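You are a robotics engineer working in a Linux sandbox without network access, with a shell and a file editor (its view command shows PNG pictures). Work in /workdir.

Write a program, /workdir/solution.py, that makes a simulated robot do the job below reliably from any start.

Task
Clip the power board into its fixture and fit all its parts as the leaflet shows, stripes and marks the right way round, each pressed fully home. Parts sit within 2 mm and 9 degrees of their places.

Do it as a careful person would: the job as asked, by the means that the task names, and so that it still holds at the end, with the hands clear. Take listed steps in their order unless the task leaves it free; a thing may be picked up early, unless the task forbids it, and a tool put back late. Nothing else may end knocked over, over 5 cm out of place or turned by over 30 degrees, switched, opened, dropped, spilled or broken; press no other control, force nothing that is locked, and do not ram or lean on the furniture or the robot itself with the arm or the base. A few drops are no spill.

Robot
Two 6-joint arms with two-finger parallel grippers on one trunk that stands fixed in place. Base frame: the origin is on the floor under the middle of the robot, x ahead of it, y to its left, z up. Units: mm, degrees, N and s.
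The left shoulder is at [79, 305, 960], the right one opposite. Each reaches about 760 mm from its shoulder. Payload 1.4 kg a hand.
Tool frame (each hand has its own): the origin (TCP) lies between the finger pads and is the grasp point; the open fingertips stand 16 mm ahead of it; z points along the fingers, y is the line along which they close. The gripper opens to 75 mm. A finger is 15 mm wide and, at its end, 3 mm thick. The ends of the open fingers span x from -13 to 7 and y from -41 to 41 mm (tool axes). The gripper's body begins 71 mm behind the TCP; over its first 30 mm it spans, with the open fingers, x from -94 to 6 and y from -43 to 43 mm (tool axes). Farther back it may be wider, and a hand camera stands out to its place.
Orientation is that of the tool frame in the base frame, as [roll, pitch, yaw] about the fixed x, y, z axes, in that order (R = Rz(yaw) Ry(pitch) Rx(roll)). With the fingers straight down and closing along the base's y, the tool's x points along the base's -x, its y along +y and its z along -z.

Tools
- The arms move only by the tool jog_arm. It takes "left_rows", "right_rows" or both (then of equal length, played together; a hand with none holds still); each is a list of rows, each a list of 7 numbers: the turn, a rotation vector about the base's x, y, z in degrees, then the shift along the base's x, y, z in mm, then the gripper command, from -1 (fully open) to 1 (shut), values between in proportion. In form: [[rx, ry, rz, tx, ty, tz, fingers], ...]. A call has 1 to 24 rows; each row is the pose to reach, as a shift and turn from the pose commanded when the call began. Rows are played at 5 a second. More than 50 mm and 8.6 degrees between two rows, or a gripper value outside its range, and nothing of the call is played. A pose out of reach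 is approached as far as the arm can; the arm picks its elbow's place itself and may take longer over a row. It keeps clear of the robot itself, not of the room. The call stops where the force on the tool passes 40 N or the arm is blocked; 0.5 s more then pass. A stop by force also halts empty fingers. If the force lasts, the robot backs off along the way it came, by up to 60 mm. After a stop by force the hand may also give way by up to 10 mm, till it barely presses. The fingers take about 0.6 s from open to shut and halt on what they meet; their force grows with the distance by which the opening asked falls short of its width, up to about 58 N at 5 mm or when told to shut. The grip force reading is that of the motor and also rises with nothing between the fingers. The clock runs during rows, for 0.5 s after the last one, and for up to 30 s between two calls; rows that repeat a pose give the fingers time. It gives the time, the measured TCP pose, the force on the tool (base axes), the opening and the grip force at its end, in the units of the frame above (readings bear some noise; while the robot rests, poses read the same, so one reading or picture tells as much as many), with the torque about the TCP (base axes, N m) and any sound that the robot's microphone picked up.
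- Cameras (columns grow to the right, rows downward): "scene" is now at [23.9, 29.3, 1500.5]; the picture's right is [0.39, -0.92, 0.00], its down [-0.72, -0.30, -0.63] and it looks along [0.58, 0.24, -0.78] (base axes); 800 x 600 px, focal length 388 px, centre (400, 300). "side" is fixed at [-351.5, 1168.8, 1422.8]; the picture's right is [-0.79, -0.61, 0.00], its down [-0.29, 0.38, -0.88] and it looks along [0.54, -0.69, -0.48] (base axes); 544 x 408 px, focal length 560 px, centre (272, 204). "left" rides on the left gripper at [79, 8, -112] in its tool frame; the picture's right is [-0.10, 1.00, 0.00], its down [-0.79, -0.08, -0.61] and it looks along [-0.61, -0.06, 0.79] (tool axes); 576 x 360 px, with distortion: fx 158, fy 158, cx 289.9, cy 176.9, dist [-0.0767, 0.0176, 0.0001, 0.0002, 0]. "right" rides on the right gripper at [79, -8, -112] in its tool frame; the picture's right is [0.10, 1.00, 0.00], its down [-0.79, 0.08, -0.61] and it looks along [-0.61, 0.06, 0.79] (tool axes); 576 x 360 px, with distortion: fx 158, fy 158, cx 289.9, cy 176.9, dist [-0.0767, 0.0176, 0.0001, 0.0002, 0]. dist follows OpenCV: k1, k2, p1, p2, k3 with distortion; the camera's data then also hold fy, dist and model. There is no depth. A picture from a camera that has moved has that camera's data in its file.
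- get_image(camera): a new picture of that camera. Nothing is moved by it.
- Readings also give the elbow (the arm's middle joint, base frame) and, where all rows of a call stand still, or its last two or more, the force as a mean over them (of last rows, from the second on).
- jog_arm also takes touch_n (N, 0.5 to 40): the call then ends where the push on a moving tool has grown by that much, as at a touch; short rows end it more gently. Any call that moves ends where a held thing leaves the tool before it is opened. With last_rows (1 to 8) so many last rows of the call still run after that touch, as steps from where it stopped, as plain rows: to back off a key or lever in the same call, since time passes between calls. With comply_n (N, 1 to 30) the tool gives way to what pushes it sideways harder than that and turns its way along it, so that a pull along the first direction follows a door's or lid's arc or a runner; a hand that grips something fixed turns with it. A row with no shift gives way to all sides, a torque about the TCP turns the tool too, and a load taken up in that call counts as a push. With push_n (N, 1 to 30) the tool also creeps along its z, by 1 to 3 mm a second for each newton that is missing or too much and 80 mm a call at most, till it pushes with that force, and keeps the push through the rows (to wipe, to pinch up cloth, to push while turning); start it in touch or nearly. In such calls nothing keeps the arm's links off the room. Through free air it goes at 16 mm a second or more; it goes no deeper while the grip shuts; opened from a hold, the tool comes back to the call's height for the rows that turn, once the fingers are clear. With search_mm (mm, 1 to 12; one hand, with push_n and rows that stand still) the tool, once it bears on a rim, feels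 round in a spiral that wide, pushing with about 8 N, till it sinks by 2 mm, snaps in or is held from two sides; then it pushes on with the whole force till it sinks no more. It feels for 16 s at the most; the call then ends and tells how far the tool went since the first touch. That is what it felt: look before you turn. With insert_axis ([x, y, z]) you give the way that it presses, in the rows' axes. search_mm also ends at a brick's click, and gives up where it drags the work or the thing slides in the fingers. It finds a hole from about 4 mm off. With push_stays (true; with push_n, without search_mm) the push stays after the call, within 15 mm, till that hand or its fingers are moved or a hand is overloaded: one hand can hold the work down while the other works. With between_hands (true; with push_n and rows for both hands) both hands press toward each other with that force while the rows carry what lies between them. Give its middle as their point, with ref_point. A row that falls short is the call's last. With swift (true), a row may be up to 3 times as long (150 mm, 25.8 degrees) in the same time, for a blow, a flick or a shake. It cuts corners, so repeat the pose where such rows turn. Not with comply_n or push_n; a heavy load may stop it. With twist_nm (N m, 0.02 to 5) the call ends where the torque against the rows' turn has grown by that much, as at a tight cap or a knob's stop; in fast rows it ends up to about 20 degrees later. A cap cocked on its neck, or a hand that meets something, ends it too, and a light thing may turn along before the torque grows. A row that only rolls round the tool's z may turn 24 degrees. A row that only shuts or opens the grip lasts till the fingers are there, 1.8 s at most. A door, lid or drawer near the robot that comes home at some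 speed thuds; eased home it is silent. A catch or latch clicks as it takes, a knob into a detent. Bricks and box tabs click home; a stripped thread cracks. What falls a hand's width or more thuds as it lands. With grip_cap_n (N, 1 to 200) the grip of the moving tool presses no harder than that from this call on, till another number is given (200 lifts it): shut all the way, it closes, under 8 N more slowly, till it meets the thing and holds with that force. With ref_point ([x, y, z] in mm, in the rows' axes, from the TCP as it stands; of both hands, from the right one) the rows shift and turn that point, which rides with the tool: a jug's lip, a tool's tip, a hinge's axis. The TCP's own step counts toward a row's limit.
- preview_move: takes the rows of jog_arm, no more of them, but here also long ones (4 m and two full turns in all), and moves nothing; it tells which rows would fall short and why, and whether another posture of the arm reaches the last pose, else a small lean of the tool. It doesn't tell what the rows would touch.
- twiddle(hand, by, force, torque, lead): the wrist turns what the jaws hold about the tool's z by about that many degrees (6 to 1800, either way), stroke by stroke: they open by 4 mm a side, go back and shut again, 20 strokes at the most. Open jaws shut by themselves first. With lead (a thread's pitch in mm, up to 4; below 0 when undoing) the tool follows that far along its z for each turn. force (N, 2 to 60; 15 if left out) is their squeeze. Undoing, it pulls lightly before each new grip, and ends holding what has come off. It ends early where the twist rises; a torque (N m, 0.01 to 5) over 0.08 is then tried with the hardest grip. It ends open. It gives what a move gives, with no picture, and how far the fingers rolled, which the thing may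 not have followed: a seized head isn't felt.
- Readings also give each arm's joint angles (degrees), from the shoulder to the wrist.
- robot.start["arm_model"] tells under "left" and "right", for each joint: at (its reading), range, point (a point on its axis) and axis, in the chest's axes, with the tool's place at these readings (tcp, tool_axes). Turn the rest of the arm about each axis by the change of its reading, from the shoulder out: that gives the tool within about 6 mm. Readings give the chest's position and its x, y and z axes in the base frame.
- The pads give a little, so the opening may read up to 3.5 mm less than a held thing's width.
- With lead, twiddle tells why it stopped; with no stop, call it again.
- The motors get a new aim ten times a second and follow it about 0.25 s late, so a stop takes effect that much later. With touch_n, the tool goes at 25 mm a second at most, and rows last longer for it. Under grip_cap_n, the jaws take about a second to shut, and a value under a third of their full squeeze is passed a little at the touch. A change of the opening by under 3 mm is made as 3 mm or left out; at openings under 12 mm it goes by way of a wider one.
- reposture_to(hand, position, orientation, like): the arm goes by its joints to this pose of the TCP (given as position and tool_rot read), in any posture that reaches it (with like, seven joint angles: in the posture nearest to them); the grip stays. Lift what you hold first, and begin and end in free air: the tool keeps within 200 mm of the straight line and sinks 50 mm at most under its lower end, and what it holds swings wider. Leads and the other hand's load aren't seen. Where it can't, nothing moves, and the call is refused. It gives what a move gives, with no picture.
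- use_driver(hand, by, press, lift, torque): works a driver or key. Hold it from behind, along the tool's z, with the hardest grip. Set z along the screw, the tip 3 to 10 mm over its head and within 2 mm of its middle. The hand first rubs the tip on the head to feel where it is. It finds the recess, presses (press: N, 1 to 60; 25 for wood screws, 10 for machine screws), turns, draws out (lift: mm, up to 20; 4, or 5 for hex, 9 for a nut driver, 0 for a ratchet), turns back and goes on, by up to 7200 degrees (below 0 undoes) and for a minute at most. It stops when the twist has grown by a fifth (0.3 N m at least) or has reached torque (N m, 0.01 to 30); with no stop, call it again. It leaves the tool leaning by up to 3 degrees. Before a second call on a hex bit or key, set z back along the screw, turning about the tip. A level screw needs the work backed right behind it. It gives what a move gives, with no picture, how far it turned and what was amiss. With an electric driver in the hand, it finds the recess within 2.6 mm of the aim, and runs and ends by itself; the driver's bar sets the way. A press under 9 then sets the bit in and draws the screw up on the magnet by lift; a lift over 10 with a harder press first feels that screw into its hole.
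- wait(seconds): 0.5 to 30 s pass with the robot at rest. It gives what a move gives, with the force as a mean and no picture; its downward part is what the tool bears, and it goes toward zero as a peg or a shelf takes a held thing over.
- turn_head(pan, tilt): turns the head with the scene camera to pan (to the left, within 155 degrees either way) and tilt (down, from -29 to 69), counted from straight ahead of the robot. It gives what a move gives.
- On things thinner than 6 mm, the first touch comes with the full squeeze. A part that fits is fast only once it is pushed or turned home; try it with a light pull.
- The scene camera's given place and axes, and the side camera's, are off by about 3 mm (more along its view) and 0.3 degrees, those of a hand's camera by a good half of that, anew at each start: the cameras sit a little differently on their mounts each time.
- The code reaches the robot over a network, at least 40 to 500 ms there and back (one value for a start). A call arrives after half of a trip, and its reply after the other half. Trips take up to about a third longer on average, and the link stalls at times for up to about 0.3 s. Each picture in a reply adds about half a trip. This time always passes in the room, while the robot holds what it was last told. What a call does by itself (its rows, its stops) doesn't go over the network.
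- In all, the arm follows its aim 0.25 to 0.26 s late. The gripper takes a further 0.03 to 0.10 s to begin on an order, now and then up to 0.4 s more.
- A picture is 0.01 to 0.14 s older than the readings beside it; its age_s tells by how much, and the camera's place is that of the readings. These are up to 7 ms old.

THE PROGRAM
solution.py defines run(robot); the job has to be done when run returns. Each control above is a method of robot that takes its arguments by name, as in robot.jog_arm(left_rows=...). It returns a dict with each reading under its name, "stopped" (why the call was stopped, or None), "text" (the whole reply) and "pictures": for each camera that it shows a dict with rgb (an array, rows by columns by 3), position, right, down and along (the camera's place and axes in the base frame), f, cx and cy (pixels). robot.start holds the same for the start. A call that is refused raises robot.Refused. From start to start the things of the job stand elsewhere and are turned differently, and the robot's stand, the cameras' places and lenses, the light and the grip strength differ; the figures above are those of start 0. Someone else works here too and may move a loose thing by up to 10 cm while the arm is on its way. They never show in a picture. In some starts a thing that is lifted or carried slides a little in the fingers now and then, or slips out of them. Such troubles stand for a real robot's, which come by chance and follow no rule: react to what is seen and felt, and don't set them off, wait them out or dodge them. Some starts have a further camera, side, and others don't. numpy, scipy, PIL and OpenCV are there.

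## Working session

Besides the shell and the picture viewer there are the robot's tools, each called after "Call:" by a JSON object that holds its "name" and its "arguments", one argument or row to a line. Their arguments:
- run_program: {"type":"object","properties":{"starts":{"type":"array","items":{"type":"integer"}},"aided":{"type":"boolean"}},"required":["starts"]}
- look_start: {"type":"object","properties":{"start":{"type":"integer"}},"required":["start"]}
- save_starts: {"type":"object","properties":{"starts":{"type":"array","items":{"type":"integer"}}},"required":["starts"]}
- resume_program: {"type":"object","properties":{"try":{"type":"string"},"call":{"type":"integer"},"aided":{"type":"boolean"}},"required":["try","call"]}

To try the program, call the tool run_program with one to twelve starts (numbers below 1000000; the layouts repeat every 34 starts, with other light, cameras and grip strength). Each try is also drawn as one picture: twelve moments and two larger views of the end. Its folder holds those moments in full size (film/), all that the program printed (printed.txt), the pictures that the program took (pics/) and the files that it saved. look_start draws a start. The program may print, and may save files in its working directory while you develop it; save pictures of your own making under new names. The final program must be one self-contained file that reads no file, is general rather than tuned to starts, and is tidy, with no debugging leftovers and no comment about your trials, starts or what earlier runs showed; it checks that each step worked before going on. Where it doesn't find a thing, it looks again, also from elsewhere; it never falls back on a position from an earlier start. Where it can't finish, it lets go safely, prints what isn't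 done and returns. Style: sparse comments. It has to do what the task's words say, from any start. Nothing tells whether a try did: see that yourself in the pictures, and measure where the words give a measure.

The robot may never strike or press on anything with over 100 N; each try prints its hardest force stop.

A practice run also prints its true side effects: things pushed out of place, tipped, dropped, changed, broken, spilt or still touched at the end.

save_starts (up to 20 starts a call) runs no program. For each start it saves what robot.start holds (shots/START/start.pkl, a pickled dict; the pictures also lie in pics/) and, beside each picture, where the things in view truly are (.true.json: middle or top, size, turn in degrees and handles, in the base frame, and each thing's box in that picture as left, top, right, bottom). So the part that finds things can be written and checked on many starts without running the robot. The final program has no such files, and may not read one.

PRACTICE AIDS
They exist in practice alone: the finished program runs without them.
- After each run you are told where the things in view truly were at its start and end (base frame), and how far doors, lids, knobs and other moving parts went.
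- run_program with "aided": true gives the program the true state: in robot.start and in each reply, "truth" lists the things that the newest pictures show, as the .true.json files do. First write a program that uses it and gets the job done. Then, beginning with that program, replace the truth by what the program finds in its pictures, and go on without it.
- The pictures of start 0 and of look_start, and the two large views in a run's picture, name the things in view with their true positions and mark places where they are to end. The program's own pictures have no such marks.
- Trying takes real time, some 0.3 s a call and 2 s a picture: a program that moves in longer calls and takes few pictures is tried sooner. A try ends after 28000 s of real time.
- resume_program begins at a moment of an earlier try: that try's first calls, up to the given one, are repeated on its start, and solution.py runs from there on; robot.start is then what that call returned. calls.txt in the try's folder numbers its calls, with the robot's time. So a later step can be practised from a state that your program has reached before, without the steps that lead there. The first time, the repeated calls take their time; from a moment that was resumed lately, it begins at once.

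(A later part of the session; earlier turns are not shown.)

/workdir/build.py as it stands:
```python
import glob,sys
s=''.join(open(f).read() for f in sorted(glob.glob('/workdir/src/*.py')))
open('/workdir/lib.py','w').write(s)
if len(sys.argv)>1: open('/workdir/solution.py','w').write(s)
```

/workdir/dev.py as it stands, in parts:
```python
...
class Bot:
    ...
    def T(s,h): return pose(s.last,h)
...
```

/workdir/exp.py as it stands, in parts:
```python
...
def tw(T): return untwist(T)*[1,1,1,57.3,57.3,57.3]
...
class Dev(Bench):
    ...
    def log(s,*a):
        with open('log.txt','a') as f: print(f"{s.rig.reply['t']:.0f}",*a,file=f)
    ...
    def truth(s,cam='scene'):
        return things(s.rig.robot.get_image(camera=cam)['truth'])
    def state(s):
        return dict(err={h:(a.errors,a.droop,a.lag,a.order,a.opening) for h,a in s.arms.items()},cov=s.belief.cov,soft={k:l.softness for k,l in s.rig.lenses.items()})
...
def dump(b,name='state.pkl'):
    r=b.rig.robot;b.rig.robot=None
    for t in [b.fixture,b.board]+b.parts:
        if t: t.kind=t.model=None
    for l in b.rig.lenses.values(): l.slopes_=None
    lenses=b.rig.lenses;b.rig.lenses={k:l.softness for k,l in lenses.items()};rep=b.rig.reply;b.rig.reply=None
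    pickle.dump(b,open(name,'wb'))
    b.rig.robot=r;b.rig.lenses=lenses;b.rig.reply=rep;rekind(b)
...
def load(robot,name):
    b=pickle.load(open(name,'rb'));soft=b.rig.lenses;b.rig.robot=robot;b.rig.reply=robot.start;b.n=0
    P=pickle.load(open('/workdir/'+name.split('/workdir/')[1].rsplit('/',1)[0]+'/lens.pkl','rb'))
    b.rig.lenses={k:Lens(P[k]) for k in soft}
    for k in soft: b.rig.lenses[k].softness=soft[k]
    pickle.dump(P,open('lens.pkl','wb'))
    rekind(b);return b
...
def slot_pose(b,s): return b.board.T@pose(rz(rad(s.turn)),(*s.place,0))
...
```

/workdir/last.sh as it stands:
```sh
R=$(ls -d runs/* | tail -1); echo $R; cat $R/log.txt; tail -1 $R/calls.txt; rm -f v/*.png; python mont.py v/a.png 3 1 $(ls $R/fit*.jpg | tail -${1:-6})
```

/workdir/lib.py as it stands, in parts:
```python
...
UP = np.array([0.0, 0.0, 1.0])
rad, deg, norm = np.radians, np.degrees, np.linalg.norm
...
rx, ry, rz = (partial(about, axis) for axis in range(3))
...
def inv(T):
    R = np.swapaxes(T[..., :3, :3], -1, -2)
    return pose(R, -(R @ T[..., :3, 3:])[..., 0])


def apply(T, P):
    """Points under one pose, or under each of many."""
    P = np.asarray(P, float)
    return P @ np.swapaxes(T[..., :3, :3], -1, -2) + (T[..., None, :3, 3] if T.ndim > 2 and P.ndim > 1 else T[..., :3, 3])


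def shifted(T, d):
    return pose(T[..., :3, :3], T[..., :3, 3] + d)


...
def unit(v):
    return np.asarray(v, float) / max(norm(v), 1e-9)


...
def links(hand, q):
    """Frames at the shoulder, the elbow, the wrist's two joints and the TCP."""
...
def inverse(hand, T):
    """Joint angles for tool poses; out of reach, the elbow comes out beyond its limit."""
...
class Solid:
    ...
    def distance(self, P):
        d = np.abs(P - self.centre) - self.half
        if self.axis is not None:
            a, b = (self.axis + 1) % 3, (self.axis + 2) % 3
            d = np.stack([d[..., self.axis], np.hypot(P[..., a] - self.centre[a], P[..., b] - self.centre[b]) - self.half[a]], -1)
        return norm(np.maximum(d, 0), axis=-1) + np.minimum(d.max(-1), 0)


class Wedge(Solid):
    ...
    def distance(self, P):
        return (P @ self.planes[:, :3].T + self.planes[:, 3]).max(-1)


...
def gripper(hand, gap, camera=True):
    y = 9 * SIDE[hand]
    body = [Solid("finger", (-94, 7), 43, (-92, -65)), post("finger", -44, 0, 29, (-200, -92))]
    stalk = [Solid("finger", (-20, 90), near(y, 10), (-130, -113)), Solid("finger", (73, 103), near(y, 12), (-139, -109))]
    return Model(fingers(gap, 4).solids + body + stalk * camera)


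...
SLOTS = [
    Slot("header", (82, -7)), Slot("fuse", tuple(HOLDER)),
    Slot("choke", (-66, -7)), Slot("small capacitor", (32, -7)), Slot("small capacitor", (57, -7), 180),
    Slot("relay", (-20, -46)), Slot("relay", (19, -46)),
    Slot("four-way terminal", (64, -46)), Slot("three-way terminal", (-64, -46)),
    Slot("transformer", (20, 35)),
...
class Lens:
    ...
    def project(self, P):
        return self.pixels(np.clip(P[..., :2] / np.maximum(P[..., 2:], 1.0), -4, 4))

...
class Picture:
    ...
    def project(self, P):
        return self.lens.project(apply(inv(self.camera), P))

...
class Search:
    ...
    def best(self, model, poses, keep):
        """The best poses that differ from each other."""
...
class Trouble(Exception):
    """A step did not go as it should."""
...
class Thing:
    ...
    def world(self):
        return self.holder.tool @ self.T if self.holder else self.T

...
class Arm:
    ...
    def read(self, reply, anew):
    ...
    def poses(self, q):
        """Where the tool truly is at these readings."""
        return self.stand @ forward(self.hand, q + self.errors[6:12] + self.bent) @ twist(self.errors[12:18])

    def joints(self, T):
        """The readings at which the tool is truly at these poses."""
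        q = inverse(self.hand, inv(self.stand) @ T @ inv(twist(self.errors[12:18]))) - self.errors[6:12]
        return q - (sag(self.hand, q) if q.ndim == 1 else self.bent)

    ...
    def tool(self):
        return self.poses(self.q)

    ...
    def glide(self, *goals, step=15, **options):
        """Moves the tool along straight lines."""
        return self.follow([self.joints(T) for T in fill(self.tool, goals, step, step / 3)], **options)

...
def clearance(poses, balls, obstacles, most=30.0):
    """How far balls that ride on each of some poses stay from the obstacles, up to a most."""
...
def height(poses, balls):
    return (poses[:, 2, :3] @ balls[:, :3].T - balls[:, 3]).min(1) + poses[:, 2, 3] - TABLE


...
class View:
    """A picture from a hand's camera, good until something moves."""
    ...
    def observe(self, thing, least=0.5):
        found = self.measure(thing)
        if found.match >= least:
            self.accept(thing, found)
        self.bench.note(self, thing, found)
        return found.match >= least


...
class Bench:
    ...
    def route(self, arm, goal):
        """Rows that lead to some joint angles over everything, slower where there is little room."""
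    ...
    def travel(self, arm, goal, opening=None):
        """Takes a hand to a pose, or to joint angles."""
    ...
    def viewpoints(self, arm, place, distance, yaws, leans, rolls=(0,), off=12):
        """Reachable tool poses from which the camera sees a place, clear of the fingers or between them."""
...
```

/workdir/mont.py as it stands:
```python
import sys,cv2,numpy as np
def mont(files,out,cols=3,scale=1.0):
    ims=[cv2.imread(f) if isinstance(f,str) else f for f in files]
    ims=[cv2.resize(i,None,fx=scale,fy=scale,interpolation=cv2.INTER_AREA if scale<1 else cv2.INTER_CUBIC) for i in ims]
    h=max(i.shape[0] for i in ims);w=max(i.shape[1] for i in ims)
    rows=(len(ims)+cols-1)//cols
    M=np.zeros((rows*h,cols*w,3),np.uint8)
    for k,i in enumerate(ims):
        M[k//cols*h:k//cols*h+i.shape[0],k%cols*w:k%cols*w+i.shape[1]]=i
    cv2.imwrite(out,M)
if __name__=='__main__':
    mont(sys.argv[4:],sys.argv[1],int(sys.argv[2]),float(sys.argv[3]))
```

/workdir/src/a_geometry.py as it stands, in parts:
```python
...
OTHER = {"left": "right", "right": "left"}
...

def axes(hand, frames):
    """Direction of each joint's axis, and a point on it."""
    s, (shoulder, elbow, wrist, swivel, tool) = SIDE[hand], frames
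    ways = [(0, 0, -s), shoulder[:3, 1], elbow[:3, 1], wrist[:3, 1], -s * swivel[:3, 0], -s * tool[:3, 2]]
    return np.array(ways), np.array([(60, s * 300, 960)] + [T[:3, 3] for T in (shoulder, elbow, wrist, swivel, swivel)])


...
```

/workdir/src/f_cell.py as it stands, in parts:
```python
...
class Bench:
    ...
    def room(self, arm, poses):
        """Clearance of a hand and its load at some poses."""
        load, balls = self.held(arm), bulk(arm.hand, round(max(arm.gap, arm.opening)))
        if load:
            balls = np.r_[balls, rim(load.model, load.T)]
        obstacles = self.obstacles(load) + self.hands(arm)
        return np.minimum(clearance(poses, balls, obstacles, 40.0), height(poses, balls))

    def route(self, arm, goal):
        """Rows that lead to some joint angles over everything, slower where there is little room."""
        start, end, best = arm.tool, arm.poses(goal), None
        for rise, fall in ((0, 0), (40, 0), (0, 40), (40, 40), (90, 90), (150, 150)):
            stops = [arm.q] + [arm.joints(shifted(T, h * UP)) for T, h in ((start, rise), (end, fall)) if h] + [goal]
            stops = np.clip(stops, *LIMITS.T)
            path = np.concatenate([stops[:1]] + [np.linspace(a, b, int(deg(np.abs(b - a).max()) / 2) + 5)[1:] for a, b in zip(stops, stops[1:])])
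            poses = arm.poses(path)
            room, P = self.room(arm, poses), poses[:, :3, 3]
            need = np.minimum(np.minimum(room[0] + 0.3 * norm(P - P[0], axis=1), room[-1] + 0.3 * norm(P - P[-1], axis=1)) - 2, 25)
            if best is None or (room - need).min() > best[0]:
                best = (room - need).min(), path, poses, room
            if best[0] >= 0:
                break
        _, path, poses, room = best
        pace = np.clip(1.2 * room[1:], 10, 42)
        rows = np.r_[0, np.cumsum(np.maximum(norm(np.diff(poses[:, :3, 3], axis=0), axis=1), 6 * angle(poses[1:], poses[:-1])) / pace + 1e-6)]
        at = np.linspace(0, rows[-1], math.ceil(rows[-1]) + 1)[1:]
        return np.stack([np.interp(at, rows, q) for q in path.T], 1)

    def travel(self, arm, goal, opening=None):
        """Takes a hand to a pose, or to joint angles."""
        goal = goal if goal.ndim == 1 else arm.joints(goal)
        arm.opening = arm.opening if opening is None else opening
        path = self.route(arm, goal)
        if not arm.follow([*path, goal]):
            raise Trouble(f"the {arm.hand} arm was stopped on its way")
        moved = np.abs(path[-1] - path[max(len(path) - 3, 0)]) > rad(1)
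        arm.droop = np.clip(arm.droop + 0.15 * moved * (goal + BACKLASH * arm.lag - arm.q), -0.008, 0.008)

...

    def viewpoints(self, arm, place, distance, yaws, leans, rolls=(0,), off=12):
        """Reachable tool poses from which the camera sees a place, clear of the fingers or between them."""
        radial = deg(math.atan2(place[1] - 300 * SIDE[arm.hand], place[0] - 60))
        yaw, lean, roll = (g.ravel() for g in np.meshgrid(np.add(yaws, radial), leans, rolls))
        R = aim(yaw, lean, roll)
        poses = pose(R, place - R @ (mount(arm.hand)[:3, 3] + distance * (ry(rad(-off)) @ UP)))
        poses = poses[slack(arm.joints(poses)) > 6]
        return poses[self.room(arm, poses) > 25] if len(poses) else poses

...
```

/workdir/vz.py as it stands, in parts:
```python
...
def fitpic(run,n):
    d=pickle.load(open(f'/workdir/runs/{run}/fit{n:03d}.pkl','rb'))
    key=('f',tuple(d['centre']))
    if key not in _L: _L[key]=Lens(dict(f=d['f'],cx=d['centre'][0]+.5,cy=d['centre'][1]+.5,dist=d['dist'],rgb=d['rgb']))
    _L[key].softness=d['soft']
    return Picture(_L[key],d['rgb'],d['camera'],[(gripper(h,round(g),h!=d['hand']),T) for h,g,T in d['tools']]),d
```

```bash
cd /workdir && cat runs/017_start17/log.txt; cat dev.py | head -80; cat vz.py tune.py
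```

```text
241 relay [(386, np.float32(0.74)), (147, np.float32(0.42))]
241 see 1 right relay 0.74
241 [ 527.22 -222.55  752.95] [ 527.34 -222.29  742.73    1.57    1.49 -139.11]
241 747 [0.33 0.34 0.34 0.34 0.34]
241 13 [  4.65   0.    22.63 173.88   0.   -46.59] [  6.81  40.85 103.18   6.45 -16.09 -32.8 ] [ 32.51  33.35 112.4   10.38 -20.64 -47.88]
245 see 2 right relay 0.78
247 miss [ 0.25  1.29  1.48 -0.14 -0.17 -0.32]
248 gap 12.2
249 see 3 right relay 0.76
249 held [-0.91  0.16 -1.16  0.47  0.35  0.28]
252 see 4 right board 0.57
252 see 5 right relay 0.58
252 held [-1.34  0.1  -0.89  0.51  1.34  0.56]
252 [{'name': 'power board', 'centre': [450.0, -44.0, 760.0], 'size': [200.0, 130.0, 21.0], 'yaw': -99.0, 'tilt': 0, 'foot_top_z': [750.0, 771.0]}, {'name': 'board relay', 'centre': [574.0, -304.0, 753.0], 'size': [29.0, 13.0, 26.0], 'yaw': 47.0, 'tilt': 0, 'foot_top_z': [740.0, 765.0]}, {'name': 'board relay', 'centre': [398.0, -59.0, 779.0], 'size': [29.0, 13.0, 26.0], 'yaw': -97.0, 'tilt': 1, 'foot_top_z': [766.0, 792.0]}] [398.73 -54.73 769.5   -1.09  -0.9  -98.32] [449.82 -43.48 752.87   0.21  -0.05 -98.66]
import numpy as np,time,json,pickle,math
from kin import *
np.set_printoptions(precision=2,suppress=True,linewidth=200)
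def pose(r,h): return T_(RR(r[h+'_tool_rot']),r[h+'_position'])
class Bot:
    def __init__(s,robot):
        s.r=robot; s.last=robot.start; s.cmd={h:pose(s.last,h) for h in SIDE}; s.g={h:-1 for h in SIDE}; s.shots=[]
    def T(s,h): return pose(s.last,h)
    def q(s,h): return ik(h,s.T(h))
    def rows(s,h,Ts,**kw):
        T0=s.cmd[h]
        rows=[[*map(float,Rot.from_matrix(T[:3,:3]@T0[:3,:3].T).as_rotvec(degrees=True)),*map(float,T[:3,3]-T0[:3,3]),s.g[h]] for T in Ts]
        s.last=s.r.jog_arm(**{h+'_rows':rows},**kw); s.cmd[h]=Ts[-1]
        s.ok=True
        if 'now the measured one' in s.last['text'] or 'out of reach' in s.last['text']: s.cmd[h]=s.T(h); s.ok=False
        extra=[l for l in s.last['text'].split('\n') if l.split(':')[0] not in s.r.start and 'joints allow' not in l and 'stops so far' not in l and 'mean force' not in l]
        if extra: print('  TXT',extra)
        return s.last
    def line(s,h,T,step=35,hold=0,**kw):
        T0=s.cmd[h]; rv=Rot.from_matrix(T[:3,:3]@T0[:3,:3].T).as_rotvec(); d=T[:3,3]-T0[:3,3]
        n=int(max(1,np.ceil(np.linalg.norm(d)/step),np.ceil(np.degrees(np.linalg.norm(rv))/8)))
        Ts=[T_(Rot.from_rotvec(rv*k/n).as_matrix()@T0[:3,:3],T0[:3,3]+d*k/n) for k in range(1,n+1)]+[T]*hold
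        for k in range(0,len(Ts),24): r=s.rows(h,Ts[k:k+24],**kw)
        return r
    def joint(s,h,T,hold=0):
        q0=ik(h,s.cmd[h]); q1=ik(h,T); assert margin(q1)>0,('unreachable',T[:3,3],margin(q1))
        for n in range(1,100):
            Ts=[fkq(h,q0+(q1-q0)*k/n) for k in range(n+1)]
            if all(np.linalg.norm(a[:3,3]-b[:3,3])<45 and Rot.from_matrix(a[:3,:3].T@b[:3,:3]).magnitude()<.14 for a,b in zip(Ts,Ts[1:])): break
        Ts=Ts[1:]+[T]*hold
        for k in range(0,len(Ts),24):
            r=s.rows(h,Ts[k:k+24])
            if not s.ok: break
        return r
    def err(s,h): return np.degrees(ik(h,s.cmd[h])-s.q(h))
    def shot(s,cam,tag=''):
        r=s.r.get_image(camera=cam); p=dict(r['pictures'][cam]); p.update(cam=cam,tag=tag,truth=r.get('truth'),read={k:v for k,v in s.last.items() if k not in('pictures','text','truth')}); s.shots.append(p); return p
    def save(s): pickle.dump(s.shots,open('shots.pkl','wb'))

def camtool(h,cam,yaw,lean,roll=0):
    R=tool(yaw,lean,roll); return T_(R,np.array(cam)-R@[79,8*SIDE[h],-112])
def rowsfor(T0,Ts,g): return [[*map(float,Rot.from_matrix(T[:3,:3]@T0[:3,:3].T).as_rotvec(degrees=True)),*map(float,T[:3,3]-T0[:3,3]),g] for T in Ts]

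CL={'front left swing clip':(-109,-28),'front right swing clip':(109,-28),'back left swing clip':(-109,28),'back right swing clip':(109,28)}
def things(t):
    if isinstance(t,dict): return t['things'] if 'things' in t else [x for v in t.values() for x in things(v)]
    return t
def fixture_from(tr):
    c={t['name']:np.array(t['pivot']) for t in tr if 'pivot' in t}
    A=np.array([CL[k] for k in c],float);B=np.array([c[k][:2] for k in c]);a,bb=A-A.mean(0),B-B.mean(0)
    th=math.atan2((a[:,0]*bb[:,1]-a[:,1]*bb[:,0]).sum(),(a*bb).sum());f=B.mean(0)-rz(th)[:2,:2]@A.mean(0)
    return T_(rz(th),[*f,752]),len(c)
from lib import *
import pickle,time
from mont import mont
np.set_printoptions(precision=2,suppress=True,linewidth=200)
_L={}
def pic(p,soft=None):
    key=(p['f'],p['rgb'].shape)
    if key not in _L: _L[key]=Lens(p)
    R=np.stack([p['right'],p['down'],p['along']],1);u,_,v=np.linalg.svd(R)
    P=Picture(_L[key],p['rgb'],pose(u@v,p['position']))
    if soft: P.lens.softness=soft
    if 'dist' in p:
        P.hidden=np.zeros(p['rgb'].shape[:2],np.uint8); cv2.fillPoly(P.hidden,[np.array([(288,150),(335,215),(385,245),(380,290),(345,360),(230,360),(200,290),(205,245),(240,215)])],1); P.hidden=P.hidden>0
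    return P
def show(c,size=220,flip=True,gam=.8):
    ims=[c.seen,np.where(c.free[...,None],c.drawn,0),128+2*(c.seen-c.drawn)*c.free[...,None]]
    k=size/max(c.seen.shape[:2]); ims=[(255*(i.clip(0,255)/255)**(gam if n<2 else 1)).astype(np.uint8) for n,i in enumerate(ims)]
    return [cv2.resize(i[::-1,::-1,::-1] if flip else i[...,::-1],None,fx=k,fy=k,interpolation=cv2.INTER_CUBIC) for i in ims]
def shots(run): return pickle.load(open(f'/workdir/runs/{run}/shots.pkl','rb'))
def big(p,box=None,k=3,gam=.6,grid=20):
    i=(255*(p['rgb'][::-1,::-1,::-1]/255)**gam).astype(np.uint8)
    u0,v0,u1,v1=box or (0,0,i.shape[1],i.shape[0])
    i=cv2.resize(i[v0:v1,u0:u1],None,fx=k,fy=k,interpolation=cv2.INTER_CUBIC)
    return i
def rpose(r,h): return pose(Rotation.from_euler('xyz',r[h+'_tool_rot'],degrees=True).as_matrix(),r[h+'_position'])
def plane(P,T,ur,vr,k=5,gam=.55,grid=10):
    "picture P on the xy plane of frame T"
    u=np.arange(ur[0],ur[1],1/k);v=np.arange(vr[1],vr[0],-1/k);U,V=np.meshgrid(u,v)
    m=P.project(apply(T,np.stack([U,V,0*U],-1))).astype(np.float32)
    i=cv2.remap(P.rgb[...,::-1],m[...,0],m[...,1],cv2.INTER_CUBIC); i=(255*(i/255)**gam).astype(np.uint8)
    if grid:
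        for a in range(-300,300,grid):
            for b in range(-300,300,grid):
                c=(int((a-ur[0])*k),int((vr[1]-b)*k)); cv2.circle(i,c,3 if a%50==0 and b%50==0 else 1,(0,0,255) if a and b else (0,255,255),-1)
    return i
def fitpic(run,n):
    d=pickle.load(open(f'/workdir/runs/{run}/fit{n:03d}.pkl','rb'))
    key=('f',tuple(d['centre']))
    if key not in _L: _L[key]=Lens(dict(f=d['f'],cx=d['centre'][0]+.5,cy=d['centre'][1]+.5,dist=d['dist'],rgb=d['rgb']))
    _L[key].softness=d['soft']
    return Picture(_L[key],d['rgb'],d['camera'],[(gripper(h,round(g),h!=d['hand']),T) for h,g,T in d['tools']]),d
from vz import *
def tune(build,par,views,rounds=3,prior=1.5,cov=None,step=.4,scale=0,fine=3):
    "views: list of [picture,T,Tprior]; refines T in place and returns params"
    names=list(par);x0=np.array([par[n] for n in names],float);x=x0.copy();cov=spread(4,3) if cov is None else cov
    for it in range(rounds):
        mk=lambda x:build(**dict(zip(names,x)))
        M=mk(x);var=[]
        for i in range(len(x)):
            pair=[]
            for s in(-1,1):
                m=mk(x+s*step*np.eye(len(x))[i]);m.box=M.box;pair.append(m)
            var.append(pair)
        H=np.eye(len(x))/prior**2;g=H@(x-x0);ms=[]
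        for v in views:
            P=v[0];e=fit(P,M,v[2],cov,(scale,scale),start=v[1]);v[1]=e.T;ms.append(e.match)
            c=Comparison(P,M,v[1],scale,fine)
            if c.count<12: continue
            use=c.use;r=(c.whole-c.target)[use]
            cols=[]
            for a,b in var:
                ca,cb=Comparison(P,a,v[1],scale,fine),Comparison(P,b,v[1],scale,fine)
                cols.append(((cb.whole-ca.whole)/(2*step))[use])
            for d,s in zip(np.eye(6),[.3]*3+[.3/M.box.half.max()]*3):
                o=[]
                for sg in(-1,1):
                    cc=Comparison(P,M,v[1]@twist(d*s*sg),scale,fine);W=np.zeros(P.rgb.shape,np.float32);u0,v0,u1,v1=cc.box;W[v0:v1,u0:u1]=cc.whole;u0,v0,u1,v1=c.box;o.append(W[v0:v1,u0:u1])
                cols.append(((o[1]-o[0])/(2*s))[use])
            J=np.stack(cols,-1);miss=(r*r).sum(1);s2=np.mean(miss)+5
            w=1/(1+miss/(3*s2))/s2/4
            Jw=(J*w[:,None,None]).reshape(-1,J.shape[-1]);A=Jw.T@J.reshape(-1,J.shape[-1]);b=Jw.T@r.ravel();n=len(x)
            I=np.linalg.inv(cov);App=A[n:,n:]+I;bp=b[n:]+I@untwist(inv(v[2])@v[1]);K=A[:n,n:]@np.linalg.inv(App)
            H+=A[:n,:n]-K@A[n:,:n];g+=b[:n]-K@bp
        x=x-np.clip(1.3*np.linalg.solve(H,g),-1.5,1.5)
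        print(round(np.mean(ms),3),{n:round(float(a),1) for n,a in zip(names,x)},flush=True)
    print('sd',np.sqrt(np.diag(np.linalg.inv(H))))
    return dict(zip(names,x))
```

```bash
cd /workdir && cat >> exp.py <<'EOF'
def second(b,o,t,place,dist=170):
    V=np.concatenate([b.viewpoints(o,place,d,range(-75,76,15),(10,20,30,40,50),off=f) for d in (dist,dist+50) for f in (12,)])
    cams=(V@o.seat)[:,:3,3];d=place-cams;d/=norm(d,axis=1)[:,None]
    a=t.holder;c=unit(place-(a.tool@a.seat)[:3,3]) if a else UP
    line=cams[:,None]+(place-cams)[:,None]*np.linspace(0,.93,30)[:,None]
    G=gripper(a.hand,round(a.gap)) if a else None
    vis=G.distance(apply(inv(a.tool),line.reshape(-1,3))).reshape(len(V),-1).min(1) if a else 0
    cost=np.abs(d@c)*2+norm(place-cams,axis=1)/200-np.minimum(vis,6)/3
    k=np.argmin(cost);b.log('second',len(V),d[k],c,vis[k] if a else 0);b.travel(o,V[k],75)
def rel(b,t,s): return tw(inv(slot_pose(b,s))@t.world)
def tru(b,cam,*names): return [(x['name'][-6:],x['centre'],x['yaw'],x['tilt'],x['foot_top_z']) for x in b.truth(cam) if x['name'] in names and abs(x['centre'][1]-b.board.T[1,3])<120]
EOF
cat > solution.py <<'EOF'
import sys; sys.path.insert(0,'/workdir')
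from exp import *
def run(robot):
    b=load(robot,'/workdir/runs/017_start17/state.pkl');a=b.arms['right'];o=b.arms['left'];B=b.board;t=b.parts[0];s=SLOTS[6]
    b.log(rel(b,t,s))
    second(b,o,t,t.world[:3,3]-5*UP)
    for k in range(2):
        v=View(b,o);v.observe(B);v.observe(t,.3);b.log('rel',rel(b,t,s),'hand',tw(t.T),'B',tw(B.T))
    v=View(b,a);v.observe(B);v.observe(t,.3);b.log('rel',rel(b,t,s),'hand',tw(t.T))
    for h in (8,7,7):
        a.glide(*[shifted(slot_pose(b,s),h*UP)@inv(t.T)]*2,step=5);b.log('moved',rel(b,t,s))
        for w in (o,a):
            v=View(b,w);v.observe(B);v.observe(t,.3);b.log('rel',rel(b,t,s))
    b.log(tru(b,'left','power board','board relay'),tw(t.world),tw(B.T))
    dump(b)
EOF
```

```text
(no output)
```

Call:
{"name": "resume_program", "arguments": {
  "try": "017_start17",
  "call": 134,
  "aided": true
}}

```text
start 17: the program crashed; ended at 253 s after 0 calls; force stops 0; side effects: pb relay2 is still touched; picture: runs/018_start17/film.png
truly, at the start (base frame, mm): power board middle [608.0, 369.0, 764.0], turned -36.0 degrees; signal header middle [605.0, -150.0, 746.0], turned 17.0 degrees; small capacitor middle [217.0, -422.0, 748.0], turned 177.0 degrees; small capacitor middle [251.0, -343.0, 748.0], turned -71.0 degrees; board relay middle [574.0, -304.0, 753.0], turned 47.0 degrees; board relay middle [525.0, -223.0, 753.0], turned -139.0 degrees; ring choke middle [318.0, 232.0, 756.0], turned -114.0 degrees; transformer middle [280.0, -301.0, 760.0], turned -69.0 degrees; three-way terminal middle [331.0, 23.0, 747.0], turned 63.0 degrees; four-way terminal middle [442.0, -216.0, 747.0], turned 20.0 degrees; large capacitor middle [274.0, -38.0, 752.0], turned -55.0 degrees; large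 capacitor middle [296.0, 126.0, 752.0], turned -107.0 degrees; finned regulator middle [599.0, -404.0, 751.0], turned -30.0 degrees; cartridge fuse middle [270.0, -229.0, 745.0], turned 95.0 degrees; front right swing clip middle [402.0, -147.0, 759.0], turned to 0.0 degrees (shut 0.0, open 90.0); front left swing clip middle [435.0, 68.0, 759.0], turned to 0.0 degrees (shut 0.0, open 90.0)
truly, at the end (base frame, mm): power board middle [450.0, -44.0, 760.0], turned -99.0 degrees; signal header middle [605.0, -150.0, 746.0], turned 17.0 degrees; small capacitor middle [217.0, -422.0, 748.0], turned 177.0 degrees; small capacitor middle [251.0, -343.0, 748.0], turned -71.0 degrees; board relay middle [574.0, -304.0, 753.0], turned 47.0 degrees; board relay middle [398.0, -59.0, 779.0], turned -97.0 degrees; ring choke middle [318.0, 232.0, 756.0], turned -114.0 degrees; transformer middle [280.0, -301.0, 760.0], turned -69.0 degrees; three-way terminal middle [331.0, 23.0, 747.0], turned 63.0 degrees; four-way terminal middle [442.0, -216.0, 747.0], turned 20.0 degrees; large capacitor middle [274.0, -38.0, 752.0], turned -55.0 degrees; large capacitor middle [296.0, 126.0, 752.0], turned -107.0 degrees; finned regulator middle [599.0, -404.0, 751.0], turned -30.0 degrees; cartridge fuse middle [270.0, -229.0, 745.0], turned 95.0 degrees; front right swing clip middle [406.0, -144.0, 759.0], turned to 80.5 degrees (shut 0.0, open 90.0); back right swing clip middle [462.0, -152.0, 759.0], turned to 90.0 degrees (shut 0.0, open 90.0)
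truly, parts that move: front right swing clip turns from 0 (shut) to 90 (open) degrees: 0 at the start, 0 to 80.5 on the way, 80.5 at the end; front left swing clip turns from 0 (shut) to 90 (open) degrees: 0 at the start, 0 to 0 on the way, 0 at the end; back right swing clip turns from 0 (shut) to 90 (open) degrees: 90 at the start, 90 to 90 on the way, 90 at the end
Traceback (most recent call last):
  File "solution.py", line 6, in run
    second(b,o,t,t.world[:3,3]-5*UP)
    ~~~~~~^^^^^^^^^^^^^^^^^^^^^^^^^^
  File "/workdir/exp.py", line 87, in second
    vis=G.distance(apply(inv(a.tool),line.reshape(-1,3))).reshape(len(V),-1).min(1) if a else 0
        ~~~~~~~~~~~~~~~~~~~~~~~~~~~~~~~~~~~~~~~~~~~~~~~~~~~~~~~~~^^^^^^^^^^^
ValueError: cannot reshape array of size 0 into shape (0,newaxis)
```

```bash
cd /workdir && bash last.sh 4
```

```text
runs/018_start17
253 [-0.22 -2.77 16.8  -0.18 -1.36  0.34]
134 252.9 s get_imagels: cannot access 'runs/018_start17/fit*.jpg': No such file or directory
Traceback (most recent call last):
  File "/workdir/mont.py", line 12, in <module>
    mont(sys.argv[4:],sys.argv[1],int(sys.argv[2]),float(sys.argv[3]))
    ~~~~^^^^^^^^^^^^^^^^^^^^^^^^^^^^^^^^^^^^^^^^^^^^^^^^^^^^^^^^^^^^^^
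  File "/workdir/mont.py", line 5, in mont
    h=max(i.shape[0] for i in ims);w=max(i.shape[1] for i in ims)
ValueError: max() iterable argument is empty
```

```bash
cd /workdir && python - <<'EOF'
import re
s=open('src/f_cell.py').read()
s=s.replace("def viewpoints(self, arm, place, distance, yaws, leans, rolls=(0,), off=12):","def viewpoints(self, arm, place, distance, yaws, leans, rolls=(0,), off=12, aside=0):")
s=s.replace("distance * (ry(rad(-off)) @ UP)))","distance * (ry(rad(-off)) @ rx(rad(aside)) @ UP)))")
open('src/f_cell.py','w').write(s)
s=open('exp.py').read()
s=s.replace("range(-75,76,15),(10,20,30,40,50),off=f) for d in (dist,dist+50) for f in (12,)])","range(-75,76,15),(-10,0,10,20,30,40,50),off=f,aside=e) for d in (dist,dist+40,dist+80) for f in (12,35,55) for e in (-40,-20,0,20,40)])")
s=s.replace("norm(place-cams,axis=1)/200","norm(place-cams,axis=1)/100")
open('exp.py','w').write(s)
EOF
python build.py
```

```text
(no output)
```

Call:
{"name": "resume_program", "arguments": {
  "try": "017_start17",
  "call": 134,
  "aided": true
}}

```text
start 17: the program ran to its end; ended at 268 s after 15 calls; force stops 0; side effects: pb relay2 is still touched; picture: runs/019_start17/film.png
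truly, at the start (base frame, mm): power board middle [608.0, 369.0, 764.0], turned -36.0 degrees; signal header middle [605.0, -150.0, 746.0], turned 17.0 degrees; small capacitor middle [217.0, -422.0, 748.0], turned 177.0 degrees; small capacitor middle [251.0, -343.0, 748.0], turned -71.0 degrees; board relay middle [574.0, -304.0, 753.0], turned 47.0 degrees; board relay middle [525.0, -223.0, 753.0], turned -139.0 degrees; ring choke middle [318.0, 232.0, 756.0], turned -114.0 degrees; transformer middle [280.0, -301.0, 760.0], turned -69.0 degrees; three-way terminal middle [331.0, 23.0, 747.0], turned 63.0 degrees; four-way terminal middle [442.0, -216.0, 747.0], turned 20.0 degrees; large capacitor middle [274.0, -38.0, 752.0], turned -55.0 degrees; large capacitor middle [296.0, 126.0, 752.0], turned -107.0 degrees; finned regulator middle [599.0, -404.0, 751.0], turned -30.0 degrees; cartridge fuse middle [270.0, -229.0, 745.0], turned 95.0 degrees; front right swing clip middle [402.0, -147.0, 759.0], turned to 0.0 degrees (shut 0.0, open 90.0); front left swing clip middle [435.0, 68.0, 759.0], turned to 0.0 degrees (shut 0.0, open 90.0)
truly, at the end (base frame, mm): power board middle [450.0, -44.0, 760.0], turned -99.0 degrees; signal header middle [605.0, -150.0, 746.0], turned 17.0 degrees; small capacitor middle [217.0, -422.0, 748.0], turned 177.0 degrees; small capacitor middle [251.0, -343.0, 748.0], turned -71.0 degrees; board relay middle [574.0, -304.0, 753.0], turned 47.0 degrees; board relay middle [400.0, -60.0, 767.0], turned -98.0 degrees; ring choke middle [318.0, 232.0, 756.0], turned -114.0 degrees; transformer middle [280.0, -301.0, 760.0], turned -69.0 degrees; three-way terminal middle [331.0, 23.0, 747.0], turned 63.0 degrees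; four-way terminal middle [442.0, -216.0, 747.0], turned 20.0 degrees; large capacitor middle [274.0, -38.0, 752.0], turned -55.0 degrees; large capacitor middle [296.0, 126.0, 752.0], turned -107.0 degrees; finned regulator middle [599.0, -404.0, 751.0], turned -30.0 degrees; cartridge fuse middle [270.0, -229.0, 745.0], turned 95.0 degrees; front right swing clip middle [406.0, -144.0, 759.0], turned to 80.5 degrees (shut 0.0, open 90.0); back right swing clip middle [462.0, -152.0, 759.0], turned to 90.0 degrees (shut 0.0, open 90.0)
truly, parts that move: front right swing clip turns from 0 (shut) to 90 (open) degrees: 0 at the start, 0 to 80.5 on the way, 80.5 at the end; front left swing clip turns from 0 (shut) to 90 (open) degrees: 0 at the start, 0 to 0 on the way, 0 at the end; back right swing clip turns from 0 (shut) to 90 (open) degrees: 90 at the start, 90 to 90 on the way, 90 at the end
```

```bash
cd /workdir && bash last.sh 4
```

```text
runs/019_start17
253 [-0.22 -2.77 16.8  -0.18 -1.36  0.34]
253 second 99 [ 0.89 -0.28 -0.35] [ 0.06  0.84 -0.54] 5.898583412658127
260 see 1 left board 0.84
260 see 2 left relay 0.0
260 rel [-0.27 -2.72 16.83 -0.19 -1.37  0.34] hand [   6.46   -0.02   20.86 -172.99   -1.05   48.52] B [449.85 -43.48 752.87   0.19  -0.02 -98.66]
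260 see 3 left board 0.84
260 see 4 left relay 0.0
260 rel [-0.27 -2.73 16.82 -0.18 -1.37  0.34] hand [   6.46   -0.02   20.86 -172.99   -1.05   48.52] B [449.85 -43.49 752.87   0.17  -0.   -98.66]
260 see 5 right board 0.58
260 see 6 right relay 0.58
260 rel [-0.3  -2.75 16.73  0.18 -1.91  0.52] hand [   6.5    -0.04   20.86 -172.54   -0.64   49.2 ]
263 moved [ 1.66 -0.65  4.93 -0.35 -0.31 -0.02]
263 see 7 left board 0.83
263 see 8 left relay 0.0
263 rel [ 1.66 -0.65  4.92 -0.34 -0.31 -0.02]
263 see 9 right board 0.58
263 see 10 right relay 0.65
263 rel [ 2.46 -0.45  5.02 -0.36 -0.54 -0.03]
265 moved [ 0.87 -0.48  5.55 -0.36 -0.11  0.01]
265 see 11 left board 0.83
265 see 12 left relay 0.0
265 rel [ 0.87 -0.48  5.55 -0.35 -0.11  0.01]
265 see 13 right board 0.57
265 see 14 right relay 0.66
265 rel [ 1.26 -0.55  5.58 -0.53 -0.19 -0.03]
266 moved [ 0.85 -0.7   4.87 -0.33 -0.1  -0.05]
266 see 15 left board 0.84
266 see 16 left relay 0.0
266 rel [ 0.85 -0.7   4.87 -0.33 -0.1  -0.05]
266 see 17 right board 0.56
266 see 18 right relay 0.67
266 rel [ 1.14 -0.78  4.99 -0.37 -0.22 -0.04]
266 [(' board', [450.0, -44.0, 760.0], -99.0, 0, [750.0, 771.0]), (' relay', [400.0, -60.0, 767.0], -98.0, 1, [754.0, 780.0])] [400.57 -56.37 757.76  -0.31   0.24 -98.72] [449.86 -43.5  752.85   0.15   0.09 -98.68]
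149 267.3 s get_image
```

```bash
cd /workdir && rm -f v/*.png && cat > t20.py <<'EOF'
from vz import *
import sys
def crop(P,c,r=45,k=6,gam=.6):
    u,v=P.project(np.array(c,float));u=int(u);v=int(v)
    i=np.pad(P.rgb,((r,r),(r,r),(0,0)))[v:v+2*r,u:u+2*r]
    return cv2.resize((255*(i[::-1,::-1,::-1]/255)**gam).astype(np.uint8),None,fx=k,fy=k,interpolation=cv2.INTER_CUBIC)
if __name__=='__main__':
  ims=[]
  for n in map(int,sys.argv[2:]):
    P,d=fitpic(sys.argv[1],n);ims.append(crop(P,apply(d['T'],(0,0,5))))
  cv2.imwrite('v/a.png',np.hstack(ims))
EOF
python t20.py 019_start17 16 18
```

```text
Traceback (most recent call last):
  File "/workdir/t20.py", line 10, in <module>
    P,d=fitpic(sys.argv[1],n);ims.append(crop(P,apply(d['T'],(0,0,5))))
                                         ~~~~^^^^^^^^^^^^^^^^^^^^^^^^^
  File "/workdir/t20.py", line 6, in crop
    return cv2.resize((255*(i[::-1,::-1,::-1]/255)**gam).astype(np.uint8),None,fx=k,fy=k,interpolation=cv2.INTER_CUBIC)
           ~~~~~~~~~~^^^^^^^^^^^^^^^^^^^^^^^^^^^^^^^^^^^^^^^^^^^^^^^^^^^^^^^^^^^^^^^^^^^^^^^^^^^^^^^^^^^^^^^^^^^^^^^^^^
cv2.error: OpenCV(4.12.0) /io/opencv/modules/imgproc/src/resize.cpp:4208: error: (-215:Assertion failed) !ssize.empty() in function 'resize'
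```

View /workdir/v/a.png

```text
The path /workdir/v/a.png does not exist. Please provide a valid path.
```

```bash
cd /workdir && python - <<'EOF'
from vz import *
P,d=fitpic('019_start17',16);print(P.project(d['T'][:3,3]),apply(inv(P.camera),d['T'][:3,3]))
cv2.imwrite('v/a.png',cv2.resize(P.rgb[::-1,::-1,::-1],None,fx=1.5,fy=1.5))
EOF
```

```text
[199.61 -39.46] [-103.85 -249.49  167.78]
```

View /workdir/v/a.png

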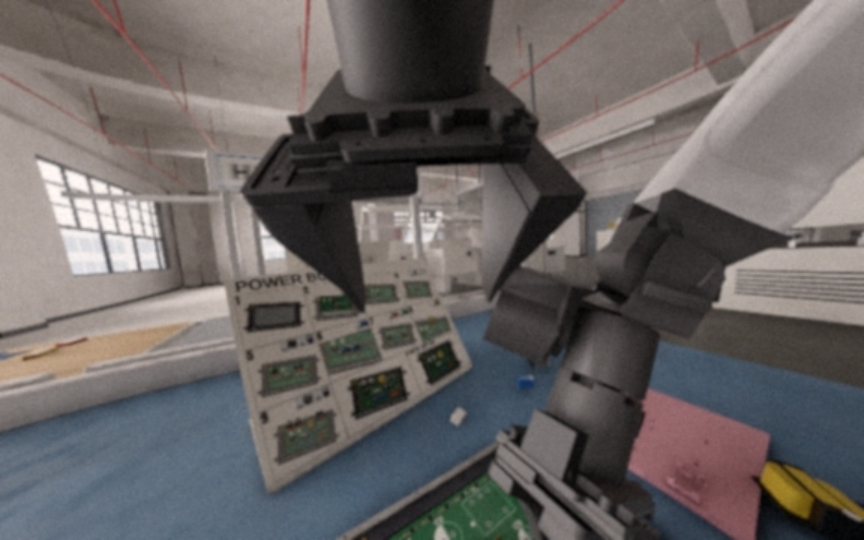

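```bash
cd /workdir && sed -n 133,142p runs/019_start17/calls.txt; ls runs/019_start17 | head -30; python - <<'EOF'
from vz import *
P,d=fitpic('019_start17',16)
for h,g,T in d['tools']: print(h,T[:3,3],T[:3,2],deg(inverse(h,T)),[f[:3,3] for f in links(h,inverse(h,T))])
print(P.camera[:3,3],d['T'][:3,3])
EOF
```

```text
133 252.4 s get_image
134 252.9 s get_image
135 259.1 s jog_arm
136 260.2 s jog_arm
137 260.4 s get_image
138 260.8 s get_image
139 261.1 s get_image
140 262.7 s jog_arm
141 262.9 s get_image
142 263.2 s get_image
calls.txt
film
film.png
fit001.jpg
fit001.pkl
fit002.pkl
fit003.jpg
fit003.pkl
fit004.pkl
fit005.jpg
fit005.pkl
fit006.jpg
fit006.pkl
fit007.jpg
fit007.pkl
fit008.pkl
fit009.jpg
fit009.pkl
fit010.jpg
fit010.pkl
fit011.jpg
fit011.pkl
fit012.pkl
fit013.jpg
fit013.pkl
fit014.jpg
fit014.pkl
fit015.jpg
fit015.pkl
fit016.pkl
left [ 451.15   15.71 1010.98] [ 0.6  -0.41 -0.69] [36.4  14.97 90.19 28.58  1.41  1.01] [array([ 76.1 , 288.13, 960.  ]), array([ 130.98,  247.66, 1215.04]), array([ 333.94,   98.01, 1208.88]), array([ 376.97,   66.28, 1157.72]), array([ 451.15,   15.71, 1010.98])]
right [400.25 -60.8  778.38] [ 0.07  0.53 -0.85] [ 29.41  34.28 110.64  14.7  -25.19 -47.75] [array([  77.42, -290.18,  960.  ]), array([ 206.96, -217.16, 1178.14]), array([ 372.38, -123.92, 1012.12]), array([ 394.83, -111.26,  942.75]), array([400.25, -60.8 , 778.38])]
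[ 343.76   97.36 1030.39] [400.7  -56.09 757.64]
```

```bash
cd /workdir && cat > off.py <<'EOF'
from exp import *
import os
class Dummy:
    start={'t':0}
def offline(run):
    os.makedirs('/tmp/off',exist_ok=True);os.chdir('/tmp/off')
    b=load(Dummy(),f'/workdir/runs/{run}/state.pkl');b.log=print;return b
EOF
python - <<'EOF'
from off import *
b=offline('017_start17');o=b.arms['left'];t=b.parts[0]
def travel(o,V,g):
    print(V[:3,3],V[:3,2],deg(o.joints(V)));p=b.route(o,o.joints(V));print(len(p));print(np.c_[deg(p),o.poses(p)[:,:3,3]][::3])
b.travel=travel
second(b,o,t,t.world[:3,3]-5*UP)
EOF
```

```text
second 99 [ 0.89 -0.28 -0.35] [ 0.06  0.84 -0.54] 5.898583412658127
[ 271.07 -118.04  828.24] [ 0.37 -0.67 -0.64] [ 64.85  26.23 122.1  -19.84   3.7    2.6 ]
39
[[ -73.7    16.27   74.23   75.63    0.16    0.96  164.94  638.25 1029.18]
 [ -72.81   35.13   28.25   87.75    0.2     1.31  194.44  721.11 1110.45]
 [ -57.06   32.26   37.04   79.19    0.55    1.42  310.85  682.29 1102.41]
 [ -41.76   29.47   45.58   70.87    0.89    1.53  411.01  611.56 1092.49]
 [ -26.79   26.74   53.93   62.73    1.22    1.63  487.15  515.63 1080.83]
 [ -12.06   24.05   62.15   54.71    1.55    1.74  533.81  402.54 1067.59]
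 [   2.52   21.39   70.29   46.78    1.88    1.84  547.87  281.18 1052.94]
 [  17.03   18.75   78.38   38.89    2.2     1.94  528.57  160.68 1037.12]
 [  31.54   16.1    86.48   31.      2.53    2.04  477.46   50.   1020.37]
 [  45.82   13.5    94.45   23.23    2.84    2.14  400.21  -40.84 1003.35]
 [  51.47   12.47   97.6    20.16    2.97    2.18  363.65  -70.24  996.57]
 [  58.46   11.19  101.5    16.36    3.13    2.23  314.65 -100.78  988.17]
 [  64.63   17.59  112.86   -2.2     3.47    2.42  274.8  -129.7   908.14]]
```

```bash
cd /workdir && python - <<'EOF'
s=open('src/a_geometry.py').read()
s=s.replace('''def axes(hand, frames):''','''def limbs(hand, q):
    """Middles of balls, about 50 mm in radius, that fill an arm from its upper half to the gripper's body."""
    frames = links(hand, q)
    spots = ([(0, 0, 110), (0, 0, 190)], [(0, 0, 0), (-55, 0, 60), (-60, 0, 120), (-60, 0, 180)], [(0, 0, 0)], [(0, 0, 0)], [(-44, 0, -100)])
    return np.concatenate([apply(T, P) for T, P in zip(frames, spots)], -2)


def axes(hand, frames):''')
open('src/a_geometry.py','w').write(s)
s=open('src/f_cell.py').read()
s=s.replace('''        return np.minimum(clearance(poses, balls, obstacles, 40.0), height(poses, balls))
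''','''        other = self.arms[OTHER[arm.hand]]
        own, others = limbs(arm.hand, arm.joints(poses)), limbs(other.hand, other.q)
        apart = norm(own[:, :, None] - others, axis=-1).min((1, 2)) - 85
        apart = np.minimum(apart, norm(apply(poses, balls[::9, :3])[:, :, None] - others[:-1], axis=-1).min((1, 2)) - 55)
        return np.min([clearance(poses, balls, obstacles, 40.0), height(poses, balls), apart], 0)
''')
open('src/f_cell.py','w').write(s)
EOF
python build.py; python - <<'EOF'
from off import *
b=offline('017_start17');o=b.arms['left'];t=b.parts[0]
def travel(o,V,g):
    print(V[:3,3],V[:3,2],deg(o.joints(V)));p=b.route(o,o.joints(V));print(len(p));print(np.c_[deg(p),o.poses(p)[:,:3,3],b.room(o,o.poses(p))][::4])
b.travel=travel
second(b,o,t,t.world[:3,3]-5*UP)
EOF
```

```text
second 81 [ 0.89 -0.28 -0.35] [ 0.06  0.84 -0.54] 5.898583412658127
[ 271.07 -118.04  828.24] [ 0.37 -0.67 -0.64] [ 64.85  26.23 122.1  -19.84   3.7    2.6 ]
41
[[ -67.11   12.19   87.67   68.04    0.33    0.96  195.36  605.98  993.08   40.  ]
 [ -41.69   14.89   94.3    51.12    0.98    1.28  344.35  550.12  953.98   40.  ]
 [ -18.21   17.39  100.43   35.48    1.58    1.57  451.18  430.13  920.41   40.  ]
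 [   3.96   19.75  106.21   20.71    2.14    1.84  496.28  274.83  891.29   40.  ]
 [  25.24   22.01  111.77    6.54    2.69    2.11  474.28  113.83  866.22   40.  ]
 [  35.76   23.13  114.51   -0.47    2.96    2.24  439.09   38.87  855.09  -11.5 ]
 [  40.67   23.66  115.79   -3.74    3.08    2.3   417.48    6.29  850.22  -10.54]
 [  45.56   24.18  117.07   -7.      3.21    2.36  392.92  -24.17  845.59  -21.24]
 [  50.43   24.69  118.34  -10.24    3.33    2.42  365.63  -52.25  841.22  -22.66]
 [  55.28   25.21  119.61  -13.47    3.46    2.48  335.86  -77.73  837.1    -8.68]
 [  64.85   26.23  122.1   -19.84    3.7     2.6   270.59 -119.71  829.72   39.38]]
```

```bash
cd /workdir && python - <<'EOF'
s=open('src/f_cell.py').read()
s=s.replace('''            if best[0] >= 0:
                break
''','''            if best[0] >= 0:
                break
        if best[0] < -3:
            return None
''')
s=s.replace('''        path = self.route(arm, goal)
''','''        path = self.route(arm, goal)
        if path is None:
            raise Trouble(f"the {arm.hand} arm has no clear way")
''')
open('src/f_cell.py','w').write(s)
s=open('exp.py').read()
s=s.replace("k=np.argmin(cost);b.log('second'","k=next(k for k in np.argsort(cost) if b.route(o,o.joints(V[k])) is not None);b.log('second'")
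open('exp.py','w').write(s)
EOF
python build.py; python - <<'EOF'
from off import *
b=offline('017_start17');o=b.arms['left'];t=b.parts[0]
def travel(o,V,g):
    print(V[:3,3],V[:3,2],deg(o.joints(V)));p=b.route(o,o.joints(V));print(len(p));print(np.c_[deg(p),o.poses(p)[:,:3,3],b.room(o,o.poses(p))][::4])
b.travel=travel
second(b,o,t,t.world[:3,3]-5*UP)
EOF
```

```text
second 81 [ 0.48 -0.67 -0.56] [ 0.06  0.84 -0.54] 5.953423324925076
[257.47 -30.48 826.36] [-0.14 -0.48 -0.87] [ 54.91  22.94 114.2   22.03 -22.23 -47.75]
34
[[ -73.7    16.26   74.24   75.63    0.16    0.96  164.94  638.23 1029.17   40.  ]
 [ -68.06   34.31   30.57   86.66   -0.74   -0.71  229.6   707.53 1107.56   40.  ]
 [ -48.84   30.97   40.09   81.7    -4.15   -8.18  355.96  624.91 1094.12   40.  ]
 [ -29.58   27.62   49.61   76.73   -7.57  -15.66  444.77  503.58 1077.5    40.  ]
 [ -10.28   24.27   59.17   71.75  -11.    -23.15  484.43  359.71 1057.86   40.  ]
 [   9.09   20.91   68.75   66.76  -14.45  -30.68  470.03  212.83 1035.55   40.  ]
 [  28.54   17.53   78.38   61.74  -17.9   -38.23  404.23   83.12 1011.14   40.  ]
 [  48.08   14.14   88.05   56.7   -21.37  -45.82  297.19  -11.43  985.34   35.57]
 [  54.79   20.14  107.71   31.35  -22.31  -47.91  261.27  -38.18  866.87   40.  ]]
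```

Call:
{"name": "resume_program", "arguments": {
  "try": "017_start17",
  "call": 134,
  "aided": true
}}

```text
start 17: the program crashed; ended at 253 s after 0 calls; force stops 0; side effects: pb relay2 is still touched; picture: runs/020_start17/film.png
truly, at the start (base frame, mm): power board middle [608.0, 369.0, 764.0], turned -36.0 degrees; signal header middle [605.0, -150.0, 746.0], turned 17.0 degrees; small capacitor middle [217.0, -422.0, 748.0], turned 177.0 degrees; small capacitor middle [251.0, -343.0, 748.0], turned -71.0 degrees; board relay middle [574.0, -304.0, 753.0], turned 47.0 degrees; board relay middle [525.0, -223.0, 753.0], turned -139.0 degrees; ring choke middle [318.0, 232.0, 756.0], turned -114.0 degrees; transformer middle [280.0, -301.0, 760.0], turned -69.0 degrees; three-way terminal middle [331.0, 23.0, 747.0], turned 63.0 degrees; four-way terminal middle [442.0, -216.0, 747.0], turned 20.0 degrees; large capacitor middle [274.0, -38.0, 752.0], turned -55.0 degrees; large capacitor middle [296.0, 126.0, 752.0], turned -107.0 degrees; finned regulator middle [599.0, -404.0, 751.0], turned -30.0 degrees; cartridge fuse middle [270.0, -229.0, 745.0], turned 95.0 degrees; front right swing clip middle [402.0, -147.0, 759.0], turned to 0.0 degrees (shut 0.0, open 90.0); front left swing clip middle [435.0, 68.0, 759.0], turned to 0.0 degrees (shut 0.0, open 90.0)
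truly, at the end (base frame, mm): power board middle [450.0, -44.0, 760.0], turned -99.0 degrees; signal header middle [605.0, -150.0, 746.0], turned 17.0 degrees; small capacitor middle [217.0, -422.0, 748.0], turned 177.0 degrees; small capacitor middle [251.0, -343.0, 748.0], turned -71.0 degrees; board relay middle [574.0, -304.0, 753.0], turned 47.0 degrees; board relay middle [398.0, -59.0, 779.0], turned -97.0 degrees; ring choke middle [318.0, 232.0, 756.0], turned -114.0 degrees; transformer middle [280.0, -301.0, 760.0], turned -69.0 degrees; three-way terminal middle [331.0, 23.0, 747.0], turned 63.0 degrees; four-way terminal middle [442.0, -216.0, 747.0], turned 20.0 degrees; large capacitor middle [274.0, -38.0, 752.0], turned -55.0 degrees; large capacitor middle [296.0, 126.0, 752.0], turned -107.0 degrees; finned regulator middle [599.0, -404.0, 751.0], turned -30.0 degrees; cartridge fuse middle [270.0, -229.0, 745.0], turned 95.0 degrees; front right swing clip middle [406.0, -144.0, 759.0], turned to 80.5 degrees (shut 0.0, open 90.0); back right swing clip middle [462.0, -152.0, 759.0], turned to 90.0 degrees (shut 0.0, open 90.0)
truly, parts that move: front right swing clip turns from 0 (shut) to 90 (open) degrees: 0 at the start, 0 to 80.5 on the way, 80.5 at the end; front left swing clip turns from 0 (shut) to 90 (open) degrees: 0 at the start, 0 to 0 on the way, 0 at the end; back right swing clip turns from 0 (shut) to 90 (open) degrees: 90 at the start, 90 to 90 on the way, 90 at the end
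Traceback (most recent call last):
  File "solution.py", line 6, in run
    second(b,o,t,t.world[:3,3]-5*UP)
    ~~~~~~^^^^^^^^^^^^^^^^^^^^^^^^^^
  File "/workdir/exp.py", line 89, in second
    k=next(k for k in np.argsort(cost) if b.route(o,o.joints(V[k])) is not None);b.log('second',len(V),d[k],c,vis[k] if a else 0);b.travel(o,V[k],75)
                                                                                                                                  ~~~~~~~~^^^^^^^^^^^
  File "/workdir/lib.py", line 1309, in travel
    raise Trouble(f"the {arm.hand} arm has no clear way")
lib.Trouble: the left arm has no clear way
```

```bash
cd /workdir && bash last.sh 4; python t20.py $(ls runs | tail -1) 16 18
```

```text
runs/020_start17
253 [-0.22 -2.77 16.8  -0.18 -1.36  0.34]
253 second 81 [ 0.48 -0.67 -0.56] [ 0.06  0.84 -0.54] 5.953423324925076
134 252.9 s get_imagels: cannot access 'runs/020_start17/fit*.jpg': No such file or directory
Traceback (most recent call last):
  File "/workdir/mont.py", line 12, in <module>
    mont(sys.argv[4:],sys.argv[1],int(sys.argv[2]),float(sys.argv[3]))
    ~~~~^^^^^^^^^^^^^^^^^^^^^^^^^^^^^^^^^^^^^^^^^^^^^^^^^^^^^^^^^^^^^^
  File "/workdir/mont.py", line 5, in mont
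    h=max(i.shape[0] for i in ims);w=max(i.shape[1] for i in ims)
ValueError: max() iterable argument is empty
Traceback (most recent call last):
  File "/workdir/t20.py", line 10, in <module>
    P,d=fitpic(sys.argv[1],n);ims.append(crop(P,apply(d['T'],(0,0,5))))
        ~~~~~~^^^^^^^^^^^^^^^
  File "/workdir/vz.py", line 37, in fitpic
    d=pickle.load(open(f'/workdir/runs/{run}/fit{n:03d}.pkl','rb'))
                  ~~~~^^^^^^^^^^^^^^^^^^^^^^^^^^^^^^^^^^^^^^^^^^^^
FileNotFoundError: [Errno 2] No such file or directory: '/workdir/runs/020_start17/fit016.pkl'
```

View /workdir/v/a.png

```text
The path /workdir/v/a.png does not exist. Please provide a valid path.
```

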